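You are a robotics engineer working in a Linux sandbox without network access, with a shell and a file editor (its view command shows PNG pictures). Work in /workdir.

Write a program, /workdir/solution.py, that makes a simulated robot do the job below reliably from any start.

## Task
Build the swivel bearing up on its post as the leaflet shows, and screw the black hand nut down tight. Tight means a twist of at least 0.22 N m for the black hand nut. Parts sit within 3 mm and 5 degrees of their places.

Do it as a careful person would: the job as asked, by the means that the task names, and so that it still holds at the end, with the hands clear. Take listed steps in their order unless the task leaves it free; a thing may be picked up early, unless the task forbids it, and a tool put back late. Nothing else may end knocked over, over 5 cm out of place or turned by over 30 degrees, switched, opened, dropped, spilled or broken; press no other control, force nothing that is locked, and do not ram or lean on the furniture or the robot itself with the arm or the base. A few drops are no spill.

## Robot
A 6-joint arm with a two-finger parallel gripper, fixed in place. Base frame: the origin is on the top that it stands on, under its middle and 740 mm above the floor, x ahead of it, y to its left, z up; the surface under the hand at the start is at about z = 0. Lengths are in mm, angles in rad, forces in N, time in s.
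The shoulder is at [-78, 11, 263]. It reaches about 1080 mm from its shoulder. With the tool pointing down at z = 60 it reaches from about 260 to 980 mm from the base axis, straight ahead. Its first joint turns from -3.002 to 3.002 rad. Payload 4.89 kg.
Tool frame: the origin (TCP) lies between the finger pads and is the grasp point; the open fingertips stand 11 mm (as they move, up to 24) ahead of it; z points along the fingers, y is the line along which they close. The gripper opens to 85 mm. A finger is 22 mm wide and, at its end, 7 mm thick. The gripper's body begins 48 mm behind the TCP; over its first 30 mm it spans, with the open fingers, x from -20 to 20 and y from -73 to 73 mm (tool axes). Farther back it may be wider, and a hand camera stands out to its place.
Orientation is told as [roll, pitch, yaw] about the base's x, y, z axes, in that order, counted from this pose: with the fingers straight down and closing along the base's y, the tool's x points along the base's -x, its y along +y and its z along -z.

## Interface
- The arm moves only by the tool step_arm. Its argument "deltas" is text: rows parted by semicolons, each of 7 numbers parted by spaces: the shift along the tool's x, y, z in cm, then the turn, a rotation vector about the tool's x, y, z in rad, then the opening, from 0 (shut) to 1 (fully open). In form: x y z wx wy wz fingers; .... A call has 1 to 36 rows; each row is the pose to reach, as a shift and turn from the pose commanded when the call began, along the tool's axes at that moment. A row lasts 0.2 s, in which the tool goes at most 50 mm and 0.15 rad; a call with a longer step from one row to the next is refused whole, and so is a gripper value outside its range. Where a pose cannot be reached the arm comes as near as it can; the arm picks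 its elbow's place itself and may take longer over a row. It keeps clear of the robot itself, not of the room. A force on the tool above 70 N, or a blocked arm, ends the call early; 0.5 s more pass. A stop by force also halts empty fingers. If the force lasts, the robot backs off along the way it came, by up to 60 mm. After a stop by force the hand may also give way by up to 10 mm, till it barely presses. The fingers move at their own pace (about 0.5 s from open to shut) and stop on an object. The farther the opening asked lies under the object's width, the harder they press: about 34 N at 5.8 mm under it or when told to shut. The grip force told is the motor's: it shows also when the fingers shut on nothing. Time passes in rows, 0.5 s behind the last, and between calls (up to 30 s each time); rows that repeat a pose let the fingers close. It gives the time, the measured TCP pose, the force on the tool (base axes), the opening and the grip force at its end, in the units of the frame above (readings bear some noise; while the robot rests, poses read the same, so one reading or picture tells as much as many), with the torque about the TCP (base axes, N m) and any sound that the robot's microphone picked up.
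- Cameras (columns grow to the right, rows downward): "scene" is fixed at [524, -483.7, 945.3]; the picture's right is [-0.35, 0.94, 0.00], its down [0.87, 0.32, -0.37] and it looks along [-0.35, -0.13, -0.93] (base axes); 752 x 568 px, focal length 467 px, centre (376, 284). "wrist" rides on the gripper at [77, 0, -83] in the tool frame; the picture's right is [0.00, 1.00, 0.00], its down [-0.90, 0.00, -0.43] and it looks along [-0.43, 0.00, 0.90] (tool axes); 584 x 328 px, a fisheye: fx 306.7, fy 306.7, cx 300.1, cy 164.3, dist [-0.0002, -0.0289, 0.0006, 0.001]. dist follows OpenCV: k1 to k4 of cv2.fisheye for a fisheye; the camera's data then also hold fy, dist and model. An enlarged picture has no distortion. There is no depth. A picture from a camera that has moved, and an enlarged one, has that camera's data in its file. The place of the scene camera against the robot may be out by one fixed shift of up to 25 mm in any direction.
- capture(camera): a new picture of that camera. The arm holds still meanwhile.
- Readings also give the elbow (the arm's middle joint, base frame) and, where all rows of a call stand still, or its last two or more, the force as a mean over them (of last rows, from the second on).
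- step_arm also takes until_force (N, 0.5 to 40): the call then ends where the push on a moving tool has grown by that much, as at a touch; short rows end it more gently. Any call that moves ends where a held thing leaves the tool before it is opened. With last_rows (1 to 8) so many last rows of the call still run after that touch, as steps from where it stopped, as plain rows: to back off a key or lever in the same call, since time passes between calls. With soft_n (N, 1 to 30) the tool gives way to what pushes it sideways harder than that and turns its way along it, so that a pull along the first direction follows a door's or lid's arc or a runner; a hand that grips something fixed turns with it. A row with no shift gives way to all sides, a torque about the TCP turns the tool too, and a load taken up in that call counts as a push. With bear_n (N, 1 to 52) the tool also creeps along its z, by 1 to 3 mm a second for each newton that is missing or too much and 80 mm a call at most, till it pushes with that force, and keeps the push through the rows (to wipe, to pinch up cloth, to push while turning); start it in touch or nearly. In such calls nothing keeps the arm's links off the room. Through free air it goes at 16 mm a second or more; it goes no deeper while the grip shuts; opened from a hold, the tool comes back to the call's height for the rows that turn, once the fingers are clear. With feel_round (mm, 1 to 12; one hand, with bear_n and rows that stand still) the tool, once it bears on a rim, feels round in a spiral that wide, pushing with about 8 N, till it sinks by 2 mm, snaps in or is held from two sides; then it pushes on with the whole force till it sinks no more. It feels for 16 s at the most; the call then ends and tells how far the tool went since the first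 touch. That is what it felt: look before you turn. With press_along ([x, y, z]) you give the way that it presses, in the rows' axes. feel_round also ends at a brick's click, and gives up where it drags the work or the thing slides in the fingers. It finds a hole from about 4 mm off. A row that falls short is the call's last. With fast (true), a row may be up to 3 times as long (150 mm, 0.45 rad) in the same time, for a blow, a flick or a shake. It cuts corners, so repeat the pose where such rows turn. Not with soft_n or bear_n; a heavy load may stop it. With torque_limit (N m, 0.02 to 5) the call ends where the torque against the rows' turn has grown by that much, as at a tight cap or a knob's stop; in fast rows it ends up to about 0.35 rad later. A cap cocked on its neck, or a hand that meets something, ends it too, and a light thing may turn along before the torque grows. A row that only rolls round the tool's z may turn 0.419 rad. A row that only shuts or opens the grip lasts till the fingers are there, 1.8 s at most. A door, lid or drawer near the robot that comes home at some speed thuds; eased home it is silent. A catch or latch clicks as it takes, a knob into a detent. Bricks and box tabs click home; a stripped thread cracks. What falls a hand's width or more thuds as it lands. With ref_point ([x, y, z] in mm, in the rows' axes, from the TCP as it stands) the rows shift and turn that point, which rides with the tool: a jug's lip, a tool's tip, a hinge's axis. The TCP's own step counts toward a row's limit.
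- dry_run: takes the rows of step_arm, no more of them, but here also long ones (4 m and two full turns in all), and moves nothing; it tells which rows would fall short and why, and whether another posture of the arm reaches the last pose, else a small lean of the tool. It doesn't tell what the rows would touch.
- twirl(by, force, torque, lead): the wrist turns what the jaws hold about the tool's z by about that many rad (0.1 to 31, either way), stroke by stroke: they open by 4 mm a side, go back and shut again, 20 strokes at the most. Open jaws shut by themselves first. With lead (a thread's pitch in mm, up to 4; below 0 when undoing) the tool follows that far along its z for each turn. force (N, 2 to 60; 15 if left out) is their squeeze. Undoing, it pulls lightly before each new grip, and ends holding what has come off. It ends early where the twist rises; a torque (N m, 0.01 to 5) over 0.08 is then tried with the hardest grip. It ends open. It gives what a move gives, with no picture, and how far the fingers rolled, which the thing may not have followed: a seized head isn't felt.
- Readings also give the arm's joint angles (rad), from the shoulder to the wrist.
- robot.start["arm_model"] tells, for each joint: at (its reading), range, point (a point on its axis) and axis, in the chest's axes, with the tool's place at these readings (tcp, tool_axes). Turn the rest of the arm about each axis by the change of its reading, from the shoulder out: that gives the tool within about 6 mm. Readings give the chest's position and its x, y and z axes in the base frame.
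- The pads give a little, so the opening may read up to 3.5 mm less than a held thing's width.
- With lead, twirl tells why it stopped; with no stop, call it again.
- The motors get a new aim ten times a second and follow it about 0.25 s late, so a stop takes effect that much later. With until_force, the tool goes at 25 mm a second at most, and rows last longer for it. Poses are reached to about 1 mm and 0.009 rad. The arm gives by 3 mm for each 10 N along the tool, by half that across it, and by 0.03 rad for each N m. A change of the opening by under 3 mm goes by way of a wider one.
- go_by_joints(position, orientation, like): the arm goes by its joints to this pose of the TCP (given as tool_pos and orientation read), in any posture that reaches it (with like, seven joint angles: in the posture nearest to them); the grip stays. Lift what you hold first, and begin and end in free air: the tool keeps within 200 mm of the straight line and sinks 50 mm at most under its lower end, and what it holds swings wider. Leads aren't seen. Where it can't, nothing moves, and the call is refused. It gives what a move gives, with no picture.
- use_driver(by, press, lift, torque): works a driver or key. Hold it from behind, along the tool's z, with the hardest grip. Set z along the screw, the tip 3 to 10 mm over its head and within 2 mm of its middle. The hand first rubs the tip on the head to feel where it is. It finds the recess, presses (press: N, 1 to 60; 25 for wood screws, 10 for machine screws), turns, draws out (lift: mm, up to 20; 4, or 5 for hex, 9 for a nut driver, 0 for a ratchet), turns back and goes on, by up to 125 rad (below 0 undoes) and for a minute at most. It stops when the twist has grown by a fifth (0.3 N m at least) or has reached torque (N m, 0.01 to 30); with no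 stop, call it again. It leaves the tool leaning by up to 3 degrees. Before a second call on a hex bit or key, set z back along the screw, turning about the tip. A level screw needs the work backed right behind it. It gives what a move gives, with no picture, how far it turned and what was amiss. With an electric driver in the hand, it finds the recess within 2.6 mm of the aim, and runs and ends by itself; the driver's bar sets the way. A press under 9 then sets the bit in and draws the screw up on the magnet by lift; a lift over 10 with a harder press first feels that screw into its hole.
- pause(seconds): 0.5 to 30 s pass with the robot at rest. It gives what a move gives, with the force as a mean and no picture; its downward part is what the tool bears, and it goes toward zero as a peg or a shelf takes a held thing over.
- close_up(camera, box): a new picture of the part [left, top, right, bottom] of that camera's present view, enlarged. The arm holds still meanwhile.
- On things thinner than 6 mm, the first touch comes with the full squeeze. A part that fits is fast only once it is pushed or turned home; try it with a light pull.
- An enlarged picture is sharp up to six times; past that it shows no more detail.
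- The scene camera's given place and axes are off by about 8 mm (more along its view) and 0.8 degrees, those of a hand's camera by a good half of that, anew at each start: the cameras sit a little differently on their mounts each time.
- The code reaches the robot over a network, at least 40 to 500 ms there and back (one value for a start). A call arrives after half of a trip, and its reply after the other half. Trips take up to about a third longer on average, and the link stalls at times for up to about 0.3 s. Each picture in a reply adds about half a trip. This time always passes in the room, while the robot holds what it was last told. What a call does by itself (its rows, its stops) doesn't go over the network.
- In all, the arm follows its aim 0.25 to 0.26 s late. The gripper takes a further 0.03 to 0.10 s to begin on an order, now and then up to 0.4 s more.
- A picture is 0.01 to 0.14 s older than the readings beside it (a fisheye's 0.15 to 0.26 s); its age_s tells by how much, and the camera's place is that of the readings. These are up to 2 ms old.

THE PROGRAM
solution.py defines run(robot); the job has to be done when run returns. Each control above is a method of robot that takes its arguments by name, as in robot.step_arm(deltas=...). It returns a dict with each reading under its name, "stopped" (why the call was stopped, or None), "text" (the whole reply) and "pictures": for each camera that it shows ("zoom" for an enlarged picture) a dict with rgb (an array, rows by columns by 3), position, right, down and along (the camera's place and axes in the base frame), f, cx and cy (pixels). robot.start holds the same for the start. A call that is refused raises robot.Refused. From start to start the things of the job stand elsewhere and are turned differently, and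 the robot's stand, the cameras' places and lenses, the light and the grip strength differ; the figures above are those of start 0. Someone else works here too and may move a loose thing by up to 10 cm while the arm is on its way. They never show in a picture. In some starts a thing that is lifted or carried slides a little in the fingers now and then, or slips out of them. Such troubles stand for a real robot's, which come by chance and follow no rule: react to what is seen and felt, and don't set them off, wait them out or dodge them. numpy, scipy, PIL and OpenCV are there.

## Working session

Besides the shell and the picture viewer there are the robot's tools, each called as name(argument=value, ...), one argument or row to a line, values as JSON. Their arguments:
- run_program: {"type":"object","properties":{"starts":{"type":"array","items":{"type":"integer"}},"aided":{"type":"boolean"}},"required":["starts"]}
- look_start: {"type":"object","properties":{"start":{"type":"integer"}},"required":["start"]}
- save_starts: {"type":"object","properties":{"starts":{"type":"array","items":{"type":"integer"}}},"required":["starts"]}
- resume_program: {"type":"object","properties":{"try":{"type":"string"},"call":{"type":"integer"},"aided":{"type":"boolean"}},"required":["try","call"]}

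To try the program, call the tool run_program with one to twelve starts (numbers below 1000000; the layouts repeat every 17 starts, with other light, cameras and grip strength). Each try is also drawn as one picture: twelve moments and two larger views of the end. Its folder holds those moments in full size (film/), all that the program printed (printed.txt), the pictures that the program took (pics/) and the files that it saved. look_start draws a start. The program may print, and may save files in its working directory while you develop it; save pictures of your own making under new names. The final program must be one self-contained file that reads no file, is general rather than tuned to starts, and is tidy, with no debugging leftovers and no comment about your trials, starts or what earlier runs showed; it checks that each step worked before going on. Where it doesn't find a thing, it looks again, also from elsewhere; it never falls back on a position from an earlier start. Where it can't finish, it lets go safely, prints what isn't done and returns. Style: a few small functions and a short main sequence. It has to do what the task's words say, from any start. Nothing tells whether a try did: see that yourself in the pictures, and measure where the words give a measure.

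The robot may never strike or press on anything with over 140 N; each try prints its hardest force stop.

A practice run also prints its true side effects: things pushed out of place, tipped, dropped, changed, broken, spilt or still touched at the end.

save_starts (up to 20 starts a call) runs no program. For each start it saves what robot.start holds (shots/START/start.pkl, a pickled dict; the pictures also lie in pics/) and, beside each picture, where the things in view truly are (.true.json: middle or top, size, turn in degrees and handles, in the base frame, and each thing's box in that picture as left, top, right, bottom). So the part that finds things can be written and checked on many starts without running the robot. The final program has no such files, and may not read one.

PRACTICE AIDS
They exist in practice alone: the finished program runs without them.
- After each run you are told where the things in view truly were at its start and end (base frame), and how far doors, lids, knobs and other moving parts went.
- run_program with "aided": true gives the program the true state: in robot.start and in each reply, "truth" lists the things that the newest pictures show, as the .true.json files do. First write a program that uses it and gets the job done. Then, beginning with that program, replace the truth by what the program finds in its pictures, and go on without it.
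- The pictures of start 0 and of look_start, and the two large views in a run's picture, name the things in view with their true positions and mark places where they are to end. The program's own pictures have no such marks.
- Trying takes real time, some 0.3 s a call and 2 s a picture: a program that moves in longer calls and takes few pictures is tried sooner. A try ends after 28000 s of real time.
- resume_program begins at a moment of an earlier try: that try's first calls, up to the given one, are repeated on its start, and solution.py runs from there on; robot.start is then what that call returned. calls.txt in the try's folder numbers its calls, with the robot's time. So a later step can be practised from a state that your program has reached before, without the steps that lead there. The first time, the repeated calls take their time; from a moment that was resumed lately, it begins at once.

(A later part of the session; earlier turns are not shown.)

run_program(
  starts=[2000,2001,2002,2003,2004,2005,2006,2007,2008,2009,2010,2011],
)

```text
start 2000: the program ran to its end; ended at 717 s after 266 calls; force stops 0; side effects: none; picture: runs/049_start2000/film.png
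truly, at the start (base frame, mm): steel bearing race middle [543.0, -255.0, 15.0], turned 86.0 degrees; brass ball cage middle [134.0, -268.0, 16.0], turned 53.0 degrees; steel bearing race middle [547.0, -174.0, 15.0], turned 113.0 degrees; white lower bush middle [411.0, -235.0, 21.0], turned 154.0 degrees; brown swivel hub middle [626.0, 8.0, 28.0], turned 30.0 degrees; blue upper bush middle [341.0, 13.0, 12.0], turned -26.0 degrees; wide top washer middle [640.0, -195.0, 22.0], turned 0.0 degrees; black hand nut middle [304.0, -275.0, 17.0], turned -87.0 degrees; swivel post middle [420.0, -110.0, 79.0], turned 180.0 degrees
truly, at the end (base frame, mm): steel bearing race middle [420.0, -111.0, 45.0], turned 81.0 degrees; brass ball cage middle [420.0, -110.0, 53.0], turned 113.0 degrees; steel bearing race middle [420.0, -111.0, 62.0], turned 110.0 degrees; white lower bush middle [420.0, -111.0, 76.0], turned 160.0 degrees; brown swivel hub middle [420.0, -111.0, 98.0], turned 4.0 degrees; blue upper bush middle [420.0, -111.0, 122.0], turned -47.0 degrees; wide top washer middle [420.0, -110.0, 135.0], turned -9.0 degrees; black hand nut middle [420.0, -110.0, 145.0], turned -50.0 degrees; swivel post middle [420.0, -110.0, 79.0], turned 180.0 degrees; swivel job board middle [420.0, -145.0, 13.0], turned 180.0 degrees; swivel leaflet middle [460.0, -414.0, 133.0], turned 179.0 degrees
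Setting the black hand nut down for a better grip.
The nut stopped at a twist of 0.60 N m.
The bearing is built and the nut is tight.

start 2001: the program ran to its end; ended at 794 s after 245 calls; force stops 0; side effects: none; picture: runs/049_start2001/film.png
truly, at the start (base frame, mm): steel bearing race middle [782.0, -242.0, 11.0], turned -95.0 degrees; brass ball cage middle [453.0, -307.0, 16.0], turned -8.0 degrees; steel bearing race middle [641.0, -121.0, 15.0], turned 148.0 degrees; white lower bush middle [162.0, -330.0, 18.0], turned -15.0 degrees; brown swivel hub middle [349.0, -362.0, 39.0], turned -162.0 degrees; blue upper bush middle [254.0, -365.0, 23.0], turned 52.0 degrees; wide top washer middle [690.0, -295.0, 22.0], turned 0.0 degrees; black hand nut middle [333.0, -276.0, 19.0], turned -4.0 degrees; swivel post middle [470.0, -210.0, 79.0], turned -180.0 degrees
truly, at the end (base frame, mm): steel bearing race middle [471.0, -210.0, 45.0], turned -125.0 degrees; brass ball cage middle [471.0, -210.0, 53.0], turned -10.0 degrees; steel bearing race middle [471.0, -210.0, 62.0], turned 130.0 degrees; white lower bush middle [471.0, -210.0, 76.0], turned 74.0 degrees; brown swivel hub middle [471.0, -210.0, 98.0], turned -144.0 degrees; blue upper bush middle [470.0, -210.0, 122.0], turned 90.0 degrees; wide top washer middle [471.0, -210.0, 135.0], turned -8.0 degrees; black hand nut middle [470.0, -210.0, 145.0], turned 12.0 degrees; swivel post middle [470.0, -210.0, 79.0], turned 180.0 degrees; swivel job board middle [470.0, -245.0, 13.0], turned 180.0 degrees; swivel leaflet middle [556.0, -515.0, 133.0], turned 177.0 degrees
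The brass ball cage slipped from the fingers.
The nut stopped at a twist of 0.60 N m.
The bearing is built and the nut is tight.

start 2002: the program ran to its end; ended at 672 s after 244 calls; force stops 0; side effects: none; picture: runs/049_start2002/film.png
truly, at the start (base frame, mm): steel bearing race middle [741.0, -64.0, 13.0], turned -29.0 degrees; brass ball cage middle [332.0, -323.0, 15.0], turned 178.0 degrees; steel bearing race middle [577.0, 6.0, 4.0], turned 137.0 degrees; white lower bush middle [332.0, -63.0, 19.0], turned 52.0 degrees; brown swivel hub middle [491.0, -36.0, 28.0], turned 156.0 degrees; blue upper bush middle [212.0, -313.0, 23.0], turned 131.0 degrees; wide top washer middle [690.0, -245.0, 22.0], turned 0.0 degrees; black hand nut middle [466.0, -275.0, 19.0], turned -166.0 degrees; swivel post middle [470.0, -160.0, 79.0], turned 180.0 degrees; swivel job board middle [470.0, -195.0, 13.0], turned 180.0 degrees
truly, at the end (base frame, mm): steel bearing race middle [470.0, -160.0, 62.0], turned -75.0 degrees; brass ball cage middle [470.0, -160.0, 53.0], turned -159.0 degrees; steel bearing race middle [470.0, -160.0, 45.0], turned 100.0 degrees; white lower bush middle [470.0, -160.0, 76.0], turned 25.0 degrees; brown swivel hub middle [470.0, -160.0, 98.0], turned 145.0 degrees; blue upper bush middle [470.0, -160.0, 122.0], turned -176.0 degrees; wide top washer middle [470.0, -160.0, 135.0], turned -13.0 degrees; black hand nut middle [470.0, -160.0, 145.0], turned -154.0 degrees; swivel post middle [470.0, -160.0, 79.0], turned 180.0 degrees; swivel job board middle [470.0, -195.0, 13.0], turned 180.0 degrees; swivel leaflet middle [492.0, -477.0, 133.0], turned -178.0 degrees
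The nut stopped at a twist of 0.60 N m.
The bearing is built and the nut is tight.

start 2003: the program ran to its end; ended at 690 s after 224 calls; force stops 0; side effects: none; picture: runs/049_start2003/film.png
truly, at the start (base frame, mm): steel bearing race middle [744.0, -174.0, 15.0], turned -64.0 degrees; brass ball cage middle [307.0, -309.0, 16.0], turned 168.0 degrees; steel bearing race middle [695.0, -269.0, 15.0], turned 64.0 degrees; white lower bush middle [286.0, -161.0, 18.0], turned -16.0 degrees; brown swivel hub middle [422.0, -372.0, 39.0], turned 46.0 degrees; blue upper bush middle [639.0, -414.0, 23.0], turned -87.0 degrees; wide top washer middle [690.0, -345.0, 22.0], turned 0.0 degrees; black hand nut middle [218.0, -389.0, 19.0], turned -117.0 degrees
truly, at the end (base frame, mm): steel bearing race middle [470.0, -260.0, 62.0], turned -88.0 degrees; brass ball cage middle [470.0, -260.0, 53.0], turned -168.0 degrees; steel bearing race middle [470.0, -260.0, 45.0], turned 42.0 degrees; white lower bush middle [470.0, -260.0, 76.0], turned -123.0 degrees; brown swivel hub middle [470.0, -260.0, 98.0], turned 59.0 degrees; blue upper bush middle [470.0, -260.0, 122.0], turned -86.0 degrees; wide top washer middle [470.0, -260.0, 135.0], turned -5.0 degrees; black hand nut middle [470.0, -260.0, 145.0], turned -97.0 degrees; swivel post middle [470.0, -260.0, 79.0], turned -180.0 degrees; swivel job board middle [470.0, -295.0, 13.0], turned 180.0 degrees; swivel leaflet middle [444.0, -560.0, 133.0], turned 178.0 degrees
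The nut stopped at a twist of 0.60 N m.
The bearing is built and the nut is tight.

start 2004: the program ran to its end; ended at 754 s after 246 calls; force stops 0; side effects: none; picture: runs/049_start2004/film.png
truly, at the start (base frame, mm): steel bearing race middle [756.0, -279.0, 15.0], turned -154.0 degrees; brass ball cage middle [168.0, -304.0, 15.0], turned -84.0 degrees; steel bearing race middle [685.0, -60.0, 12.0], turned 170.0 degrees; white lower bush middle [432.0, -49.0, 10.0], turned 47.0 degrees; brown swivel hub middle [758.0, -197.0, 39.0], turned -54.0 degrees; blue upper bush middle [505.0, -265.0, 23.0], turned 155.0 degrees; wide top washer middle [690.0, -245.0, 22.0], turned 0.0 degrees; black hand nut middle [333.0, -316.0, 19.0], turned 2.0 degrees; swivel leaflet middle [602.0, -475.0, 133.0], turned 178.0 degrees; swivel job board middle [470.0, -195.0, 13.0], turned 180.0 degrees; swivel post middle [470.0, -160.0, 79.0], turned 180.0 degrees
truly, at the end (base frame, mm): steel bearing race middle [470.0, -160.0, 62.0], turned -155.0 degrees; brass ball cage middle [470.0, -160.0, 53.0], turned -160.0 degrees; steel bearing race middle [470.0, -160.0, 45.0], turned 134.0 degrees; white lower bush middle [470.0, -160.0, 76.0], turned 36.0 degrees; brown swivel hub middle [469.0, -160.0, 98.0], turned -67.0 degrees; blue upper bush middle [470.0, -160.0, 122.0], turned 165.0 degrees; wide top washer middle [471.0, -160.0, 135.0], turned -15.0 degrees; black hand nut middle [470.0, -160.0, 145.0], turned 24.0 degrees; swivel post middle [470.0, -160.0, 79.0], turned -180.0 degrees; swivel job board middle [470.0, -195.0, 13.0], turned 180.0 degrees; swivel leaflet middle [602.0, -475.0, 133.0], turned 178.0 degrees
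The brass ball cage was not gripped; looking again.
The nut stopped at a twist of 0.60 N m.
The bearing is built and the nut is tight.

start 2005: the program ran to its end; ended at 815 s after 269 calls; force stops 0; side effects: none; picture: runs/049_start2005/film.png
truly, at the start (base frame, mm): steel bearing race middle [704.0, -268.0, 15.0], turned -137.0 degrees; brass ball cage middle [432.0, -93.0, 5.0], turned -97.0 degrees; steel bearing race middle [515.0, -370.0, 15.0], turned 83.0 degrees; white lower bush middle [423.0, -407.0, 21.0], turned -1.0 degrees; brown swivel hub middle [820.0, -468.0, 22.0], turned -177.0 degrees; blue upper bush middle [321.0, -361.0, 23.0], turned -111.0 degrees; wide top washer middle [690.0, -345.0, 22.0], turned 0.0 degrees; black hand nut middle [273.0, -295.0, 19.0], turned 106.0 degrees; swivel post middle [470.0, -260.0, 79.0], turned -180.0 degrees; swivel job board middle [470.0, -295.0, 13.0], turned -180.0 degrees
truly, at the end (base frame, mm): steel bearing race middle [470.0, -260.0, 45.0], turned -157.0 degrees; brass ball cage middle [470.0, -260.0, 53.0], turned -110.0 degrees; steel bearing race middle [470.0, -260.0, 62.0], turned 92.0 degrees; white lower bush middle [469.0, -260.0, 76.0], turned -22.0 degrees; brown swivel hub middle [469.0, -260.0, 98.0], turned -123.0 degrees; blue upper bush middle [469.0, -260.0, 122.0], turned -93.0 degrees; wide top washer middle [469.0, -260.0, 135.0], turned -16.0 degrees; black hand nut middle [470.0, -260.0, 145.0], turned 129.0 degrees; swivel post middle [470.0, -260.0, 79.0], turned 180.0 degrees; swivel job board middle [470.0, -295.0, 13.0], turned 180.0 degrees; swivel leaflet middle [458.0, -565.0, 133.0], turned 175.0 degrees
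The steel race slipped from the fingers.
The white lower bush slipped from the fingers.
The nut stopped at a twist of 0.60 N m.
The bearing is built and the nut is tight.

start 2006: the program ran to its end; ended at 768 s after 233 calls; force stops 0; side effects: none; picture: runs/049_start2006/film.png
truly, at the start (base frame, mm): steel bearing race middle [95.0, -598.0, 15.0], turned 144.0 degrees; brass ball cage middle [285.0, -576.0, 16.0], turned 73.0 degrees; steel bearing race middle [389.0, -608.0, 11.0], turned 161.0 degrees; white lower bush middle [-136.0, -436.0, 21.0], turned 5.0 degrees; brown swivel hub middle [186.0, -857.0, 22.0], turned 135.0 degrees; blue upper bush middle [-70.0, -480.0, 23.0], turned -63.0 degrees; wide top washer middle [244.0, -732.0, 22.0], turned -45.0 degrees; black hand nut middle [35.0, -562.0, 19.0], turned 118.0 degrees; swivel leaflet middle [-128.0, -673.0, 133.0], turned 130.0 degrees
truly, at the end (base frame, mm): steel bearing race middle [150.0, -516.0, 45.0], turned 154.0 degrees; brass ball cage middle [150.0, -516.0, 53.0], turned 64.0 degrees; steel bearing race middle [150.0, -516.0, 62.0], turned 129.0 degrees; white lower bush middle [149.0, -516.0, 76.0], turned 51.0 degrees; brown swivel hub middle [149.0, -516.0, 98.0], turned -98.0 degrees; blue upper bush middle [149.0, -516.0, 122.0], turned -36.0 degrees; wide top washer middle [150.0, -516.0, 135.0], turned -58.0 degrees; black hand nut middle [149.0, -516.0, 145.0], turned 119.0 degrees; swivel post middle [149.0, -516.0, 79.0], turned 135.0 degrees; swivel job board middle [124.0, -541.0, 13.0], turned 135.0 degrees; swivel leaflet middle [-128.0, -673.0, 133.0], turned 130.0 degrees
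The nut stopped at a twist of 0.60 N m.
The bearing is built and the nut is tight.

start 2007: the program ran to its end; ended at 664 s after 226 calls; force stops 0; side effects: none; picture: runs/049_start2007/film.png
truly, at the start (base frame, mm): steel bearing race middle [779.0, -195.0, 12.0], turned 68.0 degrees; brass ball cage middle [362.0, -385.0, 16.0], turned -4.0 degrees; steel bearing race middle [443.0, -380.0, 15.0], turned -119.0 degrees; white lower bush middle [334.0, -316.0, 21.0], turned -115.0 degrees; brown swivel hub middle [584.0, -205.0, 39.0], turned 19.0 degrees; blue upper bush middle [620.0, -349.0, 23.0], turned -142.0 degrees; wide top washer middle [690.0, -345.0, 22.0], turned 0.0 degrees; black hand nut middle [256.0, -406.0, 19.0], turned -120.0 degrees; swivel post middle [470.0, -260.0, 79.0], turned -180.0 degrees; swivel job board middle [470.0, -295.0, 13.0], turned -180.0 degrees; swivel leaflet middle [552.0, -550.0, 133.0], turned -180.0 degrees
truly, at the end (base frame, mm): steel bearing race middle [470.0, -260.0, 45.0], turned 36.0 degrees; brass ball cage middle [470.0, -260.0, 53.0], turned 23.0 degrees; steel bearing race middle [470.0, -260.0, 62.0], turned -102.0 degrees; white lower bush middle [470.0, -259.0, 76.0], turned -90.0 degrees; brown swivel hub middle [470.0, -259.0, 98.0], turned 8.0 degrees; blue upper bush middle [470.0, -260.0, 122.0], turned -144.0 degrees; wide top washer middle [470.0, -260.0, 135.0], turned -10.0 degrees; black hand nut middle [470.0, -259.0, 145.0], turned -96.0 degrees; swivel post middle [470.0, -259.0, 79.0], turned -180.0 degrees; swivel job board middle [470.0, -295.0, 13.0], turned 180.0 degrees; swivel leaflet middle [552.0, -550.0, 133.0], turned -180.0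 degrees
The nut stopped at a twist of 0.60 N m.
The bearing is built and the nut is tight.

start 2008: the program ran to its end; ended at 859 s after 255 calls; force stops 0; side effects: none; picture: runs/049_start2008/film.png
truly, at the start (base frame, mm): steel bearing race middle [429.0, -237.0, 15.0], turned 57.0 degrees; brass ball cage middle [230.0, -246.0, 16.0], turned -82.0 degrees; steel bearing race middle [739.0, -273.0, 14.0], turned 12.0 degrees; white lower bush middle [312.0, -216.0, 21.0], turned 19.0 degrees; brown swivel hub middle [652.0, 12.0, 28.0], turned 72.0 degrees; blue upper bush middle [545.0, -200.0, 23.0], turned -177.0 degrees; wide top washer middle [690.0, -195.0, 22.0], turned 0.0 degrees; black hand nut middle [364.0, -6.0, 14.0], turned -140.0 degrees; swivel post middle [470.0, -110.0, 79.0], turned -180.0 degrees; swivel job board middle [470.0, -145.0, 13.0], turned -180.0 degrees
truly, at the end (base frame, mm): steel bearing race middle [471.0, -110.0, 45.0], turned 82.0 degrees; brass ball cage middle [470.0, -109.0, 53.0], turned -25.0 degrees; steel bearing race middle [471.0, -110.0, 62.0], turned 18.0 degrees; white lower bush middle [470.0, -110.0, 76.0], turned 53.0 degrees; brown swivel hub middle [470.0, -110.0, 98.0], turned 48.0 degrees; blue upper bush middle [471.0, -110.0, 122.0], turned -165.0 degrees; wide top washer middle [470.0, -109.0, 135.0], turned 1.0 degrees; black hand nut middle [471.0, -110.0, 145.0], turned 179.0 degrees; swivel post middle [471.0, -110.0, 79.0], turned -180.0 degrees; swivel job board middle [470.0, -145.0, 13.0], turned 180.0 degrees; swivel leaflet middle [438.0, -423.0, 133.0], turned 179.0 degrees
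The steel race was not gripped; looking again.
The steel race slipped from the fingers.
The nut stopped at a twist of 0.60 N m.
The bearing is built and the nut is tight.

start 2009: the program ran to its end; ended at 657 s after 224 calls; force stops 0; side effects: none; picture: runs/049_start2009/film.png
truly, at the start (base frame, mm): steel bearing race middle [580.0, -146.0, 15.0], turned -9.0 degrees; brass ball cage middle [278.0, -219.0, 16.0], turned -78.0 degrees; steel bearing race middle [583.0, 46.0, 4.0], turned -24.0 degrees; white lower bush middle [186.0, -334.0, 21.0], turned 46.0 degrees; brown swivel hub middle [628.0, -265.0, 39.0], turned 140.0 degrees; blue upper bush middle [341.0, -104.0, 12.0], turned -45.0 degrees; wide top washer middle [690.0, -295.0, 22.0], turned 0.0 degrees; black hand nut middle [444.0, -364.0, 19.0], turned -125.0 degrees; swivel post middle [470.0, -210.0, 79.0], turned -180.0 degrees; swivel job board middle [470.0, -245.0, 13.0], turned -180.0 degrees; swivel leaflet middle [434.0, -514.0, 133.0], turned -179.0 degrees
truly, at the end (base frame, mm): steel bearing race middle [470.0, -210.0, 62.0], turned -29.0 degrees; brass ball cage middle [470.0, -210.0, 53.0], turned -50.0 degrees; steel bearing race middle [470.0, -209.0, 45.0], turned -62.0 degrees; brown swivel hub middle [470.0, -209.0, 98.0], turned 130.0 degrees; blue upper bush middle [470.0, -210.0, 122.0], turned -37.0 degrees; wide top washer middle [470.0, -210.0, 135.0], turned -8.0 degrees; black hand nut middle [470.0, -210.0, 145.0], turned -118.0 degrees; swivel post middle [470.0, -210.0, 79.0], turned 180.0 degrees; swivel job board middle [470.0, -245.0, 13.0], turned 180.0 degrees; swivel leaflet middle [434.0, -514.0, 133.0],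 turned -179.0 degrees
The nut stopped at a twist of 0.60 N m.
The bearing is built and the nut is tight.

start 2010: the program ran to its end; ended at 738 s after 232 calls; force stops 0; side effects: none; picture: runs/049_start2010/film.png
truly, at the start (base frame, mm): steel bearing race middle [681.0, -57.0, 11.0], turned -167.0 degrees; brass ball cage middle [209.0, -291.0, 16.0], turned -87.0 degrees; steel bearing race middle [773.0, -132.0, 14.0], turned 138.0 degrees; white lower bush middle [390.0, -53.0, 16.0], turned 136.0 degrees; brown swivel hub middle [820.0, -290.0, 21.0], turned 90.0 degrees; blue upper bush middle [529.0, -285.0, 23.0], turned 99.0 degrees; wide top washer middle [690.0, -245.0, 22.0], turned 0.0 degrees; black hand nut middle [275.0, -202.0, 19.0], turned -10.0 degrees; swivel post middle [470.0, -160.0, 79.0], turned 180.0 degrees
truly, at the end (base frame, mm): steel bearing race middle [470.0, -160.0, 62.0], turned 163.0 degrees; brass ball cage middle [470.0, -160.0, 53.0], turned -43.0 degrees; steel bearing race middle [470.0, -160.0, 45.0], turned 116.0 degrees; white lower bush middle [470.0, -160.0, 76.0], turned -126.0 degrees; brown swivel hub middle [470.0, -160.0, 98.0], turned -28.0 degrees; blue upper bush middle [470.0, -160.0, 122.0], turned 112.0 degrees; wide top washer middle [470.0, -161.0, 135.0], turned -12.0 degrees; black hand nut middle [470.0, -160.0, 145.0], turned 15.0 degrees; swivel post middle [470.0, -160.0, 79.0], turned 180.0 degrees; swivel job board middle [470.0, -195.0, 13.0], turned -180.0 degrees; swivel leaflet middle [516.0, -472.0, 133.0], turned -178.0 degrees
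The white lower bush was not gripped; looking again.
The nut stopped at a twist of 0.60 N m.
The bearing is built and the nut is tight.

start 2011: the program ran to its end; ended at 931 s after 322 calls; force stops 0; side effects: none; picture: runs/049_start2011/film.png
truly, at the start (base frame, mm): steel bearing race middle [665.0, -172.0, 15.0], turned -75.0 degrees; brass ball cage middle [205.0, -162.0, 16.0], turned 86.0 degrees; steel bearing race middle [494.0, -233.0, 15.0], turned -31.0 degrees; white lower bush middle [185.0, -89.0, 10.0], turned -169.0 degrees; brown swivel hub middle [376.0, -93.0, 33.0], turned -152.0 degrees; blue upper bush middle [93.0, -332.0, 23.0], turned -118.0 degrees; wide top washer middle [590.0, -295.0, 22.0], turned 0.0 degrees; black hand nut middle [384.0, -375.0, 17.0], turned -112.0 degrees; swivel leaflet middle [445.0, -524.0, 133.0], turned -179.0 degrees; swivel post middle [370.0, -210.0, 79.0], turned -180.0 degrees; swivel job board middle [370.0, -245.0, 13.0], turned -180.0 degrees
truly, at the end (base frame, mm): steel bearing race middle [370.0, -210.0, 62.0], turned -95.0 degrees; brass ball cage middle [370.0, -210.0, 53.0], turned 120.0 degrees; steel bearing race middle [370.0, -210.0, 45.0], turned -43.0 degrees; white lower bush middle [370.0, -210.0, 76.0], turned -166.0 degrees; brown swivel hub middle [370.0, -211.0, 98.0], turned 157.0 degrees; blue upper bush middle [370.0, -210.0, 122.0], turned -73.0 degrees; wide top washer middle [371.0, -210.0, 135.0], turned 0.0 degrees; black hand nut middle [370.0, -210.0, 145.0], turned -108.0 degrees; swivel post middle [370.0, -210.0, 79.0], turned -180.0 degrees; swivel job board middle [370.0, -245.0, 13.0], turned 180.0 degrees; swivel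 leaflet middle [445.0, -524.0, 133.0], turned -179.0 degrees
The brown hub was not gripped; looking again.
Setting the washer down for a better grip.
Setting the black hand nut down for a better grip.
The black hand nut slipped from the fingers.
The nut stopped at a twist of 0.60 N m.
The bearing is built and the nut is tight.
```

```bash
cd /workdir; cmp solution.py dev/v3.py && cmp solution.py runs/049_start2009/solution.py && echo same; ls runs | tail -13; ls runs/049_start2009 runs/049_start2009/film
```

```text
same
048_start5
049_start2000
049_start2001
049_start2002
049_start2003
049_start2004
049_start2005
049_start2006
049_start2007
049_start2008
049_start2009
049_start2010
049_start2011
runs/049_start2009:
calls.txt
film
film.png
pics
printed.txt
solution.py

runs/049_start2009/film:
00_0s.png
01_19s.png
02_59s.png
03_99s.png
04_145s.png
05_187s.png
06_226s.png
07_282s.png
08_332s.png
09_398s.png
10_495s.png
11_657s.png
```

View /workdir/runs/049_start2009/film.png

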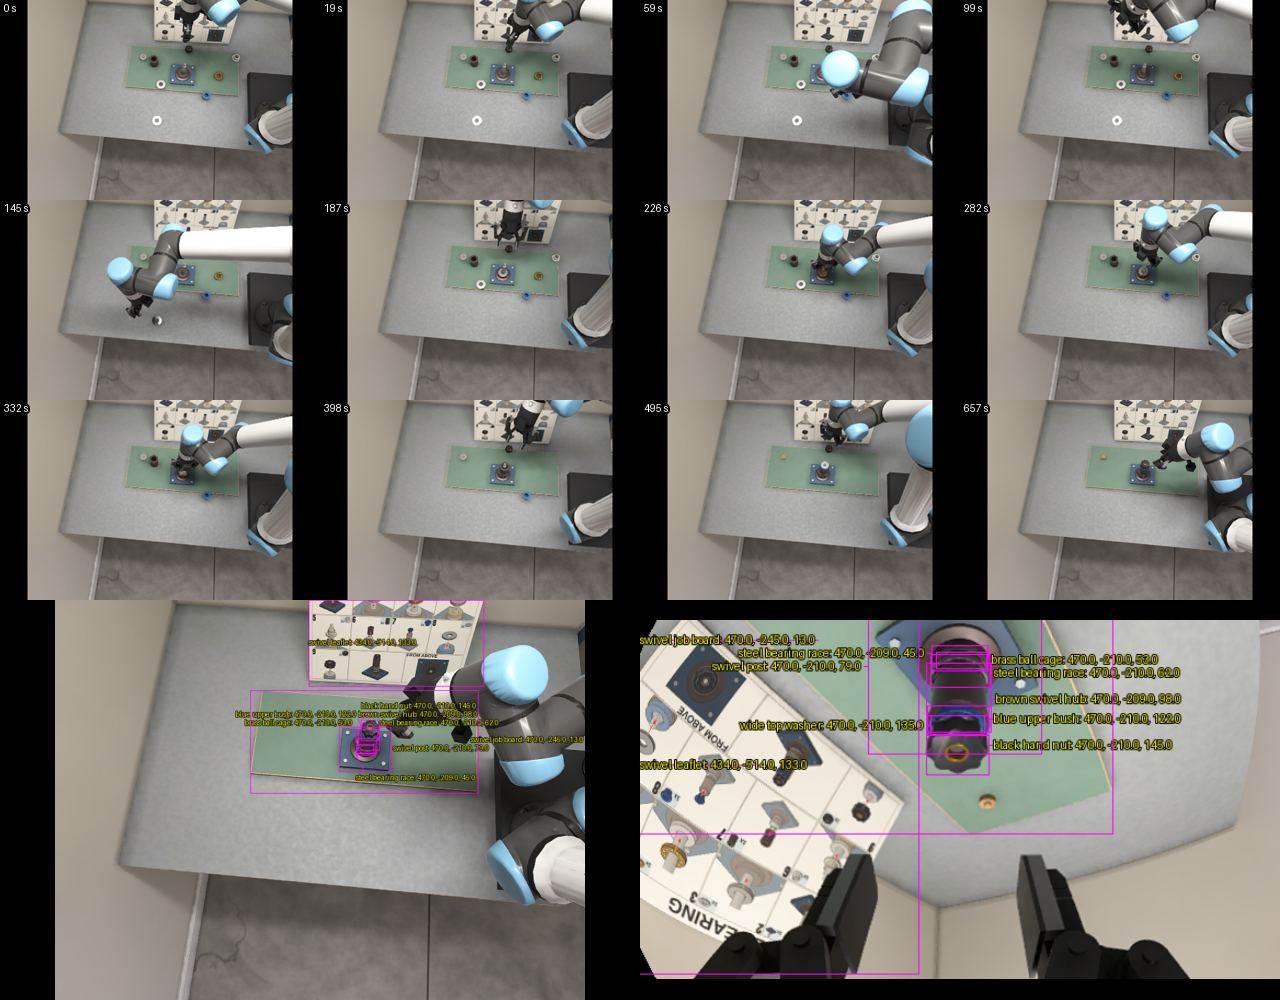

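```bash
cd /workdir/dev; python - <<'E'
import glob, cv2, numpy as np
def tile(f,label):
    im=cv2.imread(f); h,w=im.shape[:2]; s=min(h,w); im=im[(h-s)//2:(h+s)//2,(w-s)//2:(w+s)//2]
    im=cv2.resize((255*(im/255)**.7).astype('u1'),(330,330)); cv2.putText(im,label,(4,18),0,.6,(0,0,255),2); return im
T=[tile(sorted(glob.glob(f'../runs/049_start{s}/pics/*_zoom.png'))[-1],str(s)) for s in range(2000,2012)]
fs=sorted(glob.glob('../runs/049_start2009/pics/*_zoom.png')); print(len(fs))
T+=[tile(fs[i],'2009 #%d'%i) for i in (-18,-17,-14,-13)]
cv2.imwrite('m.png',np.vstack([np.hstack(T[i:i+4]) for i in range(0,16,4)]))
E
```

```text
43
```

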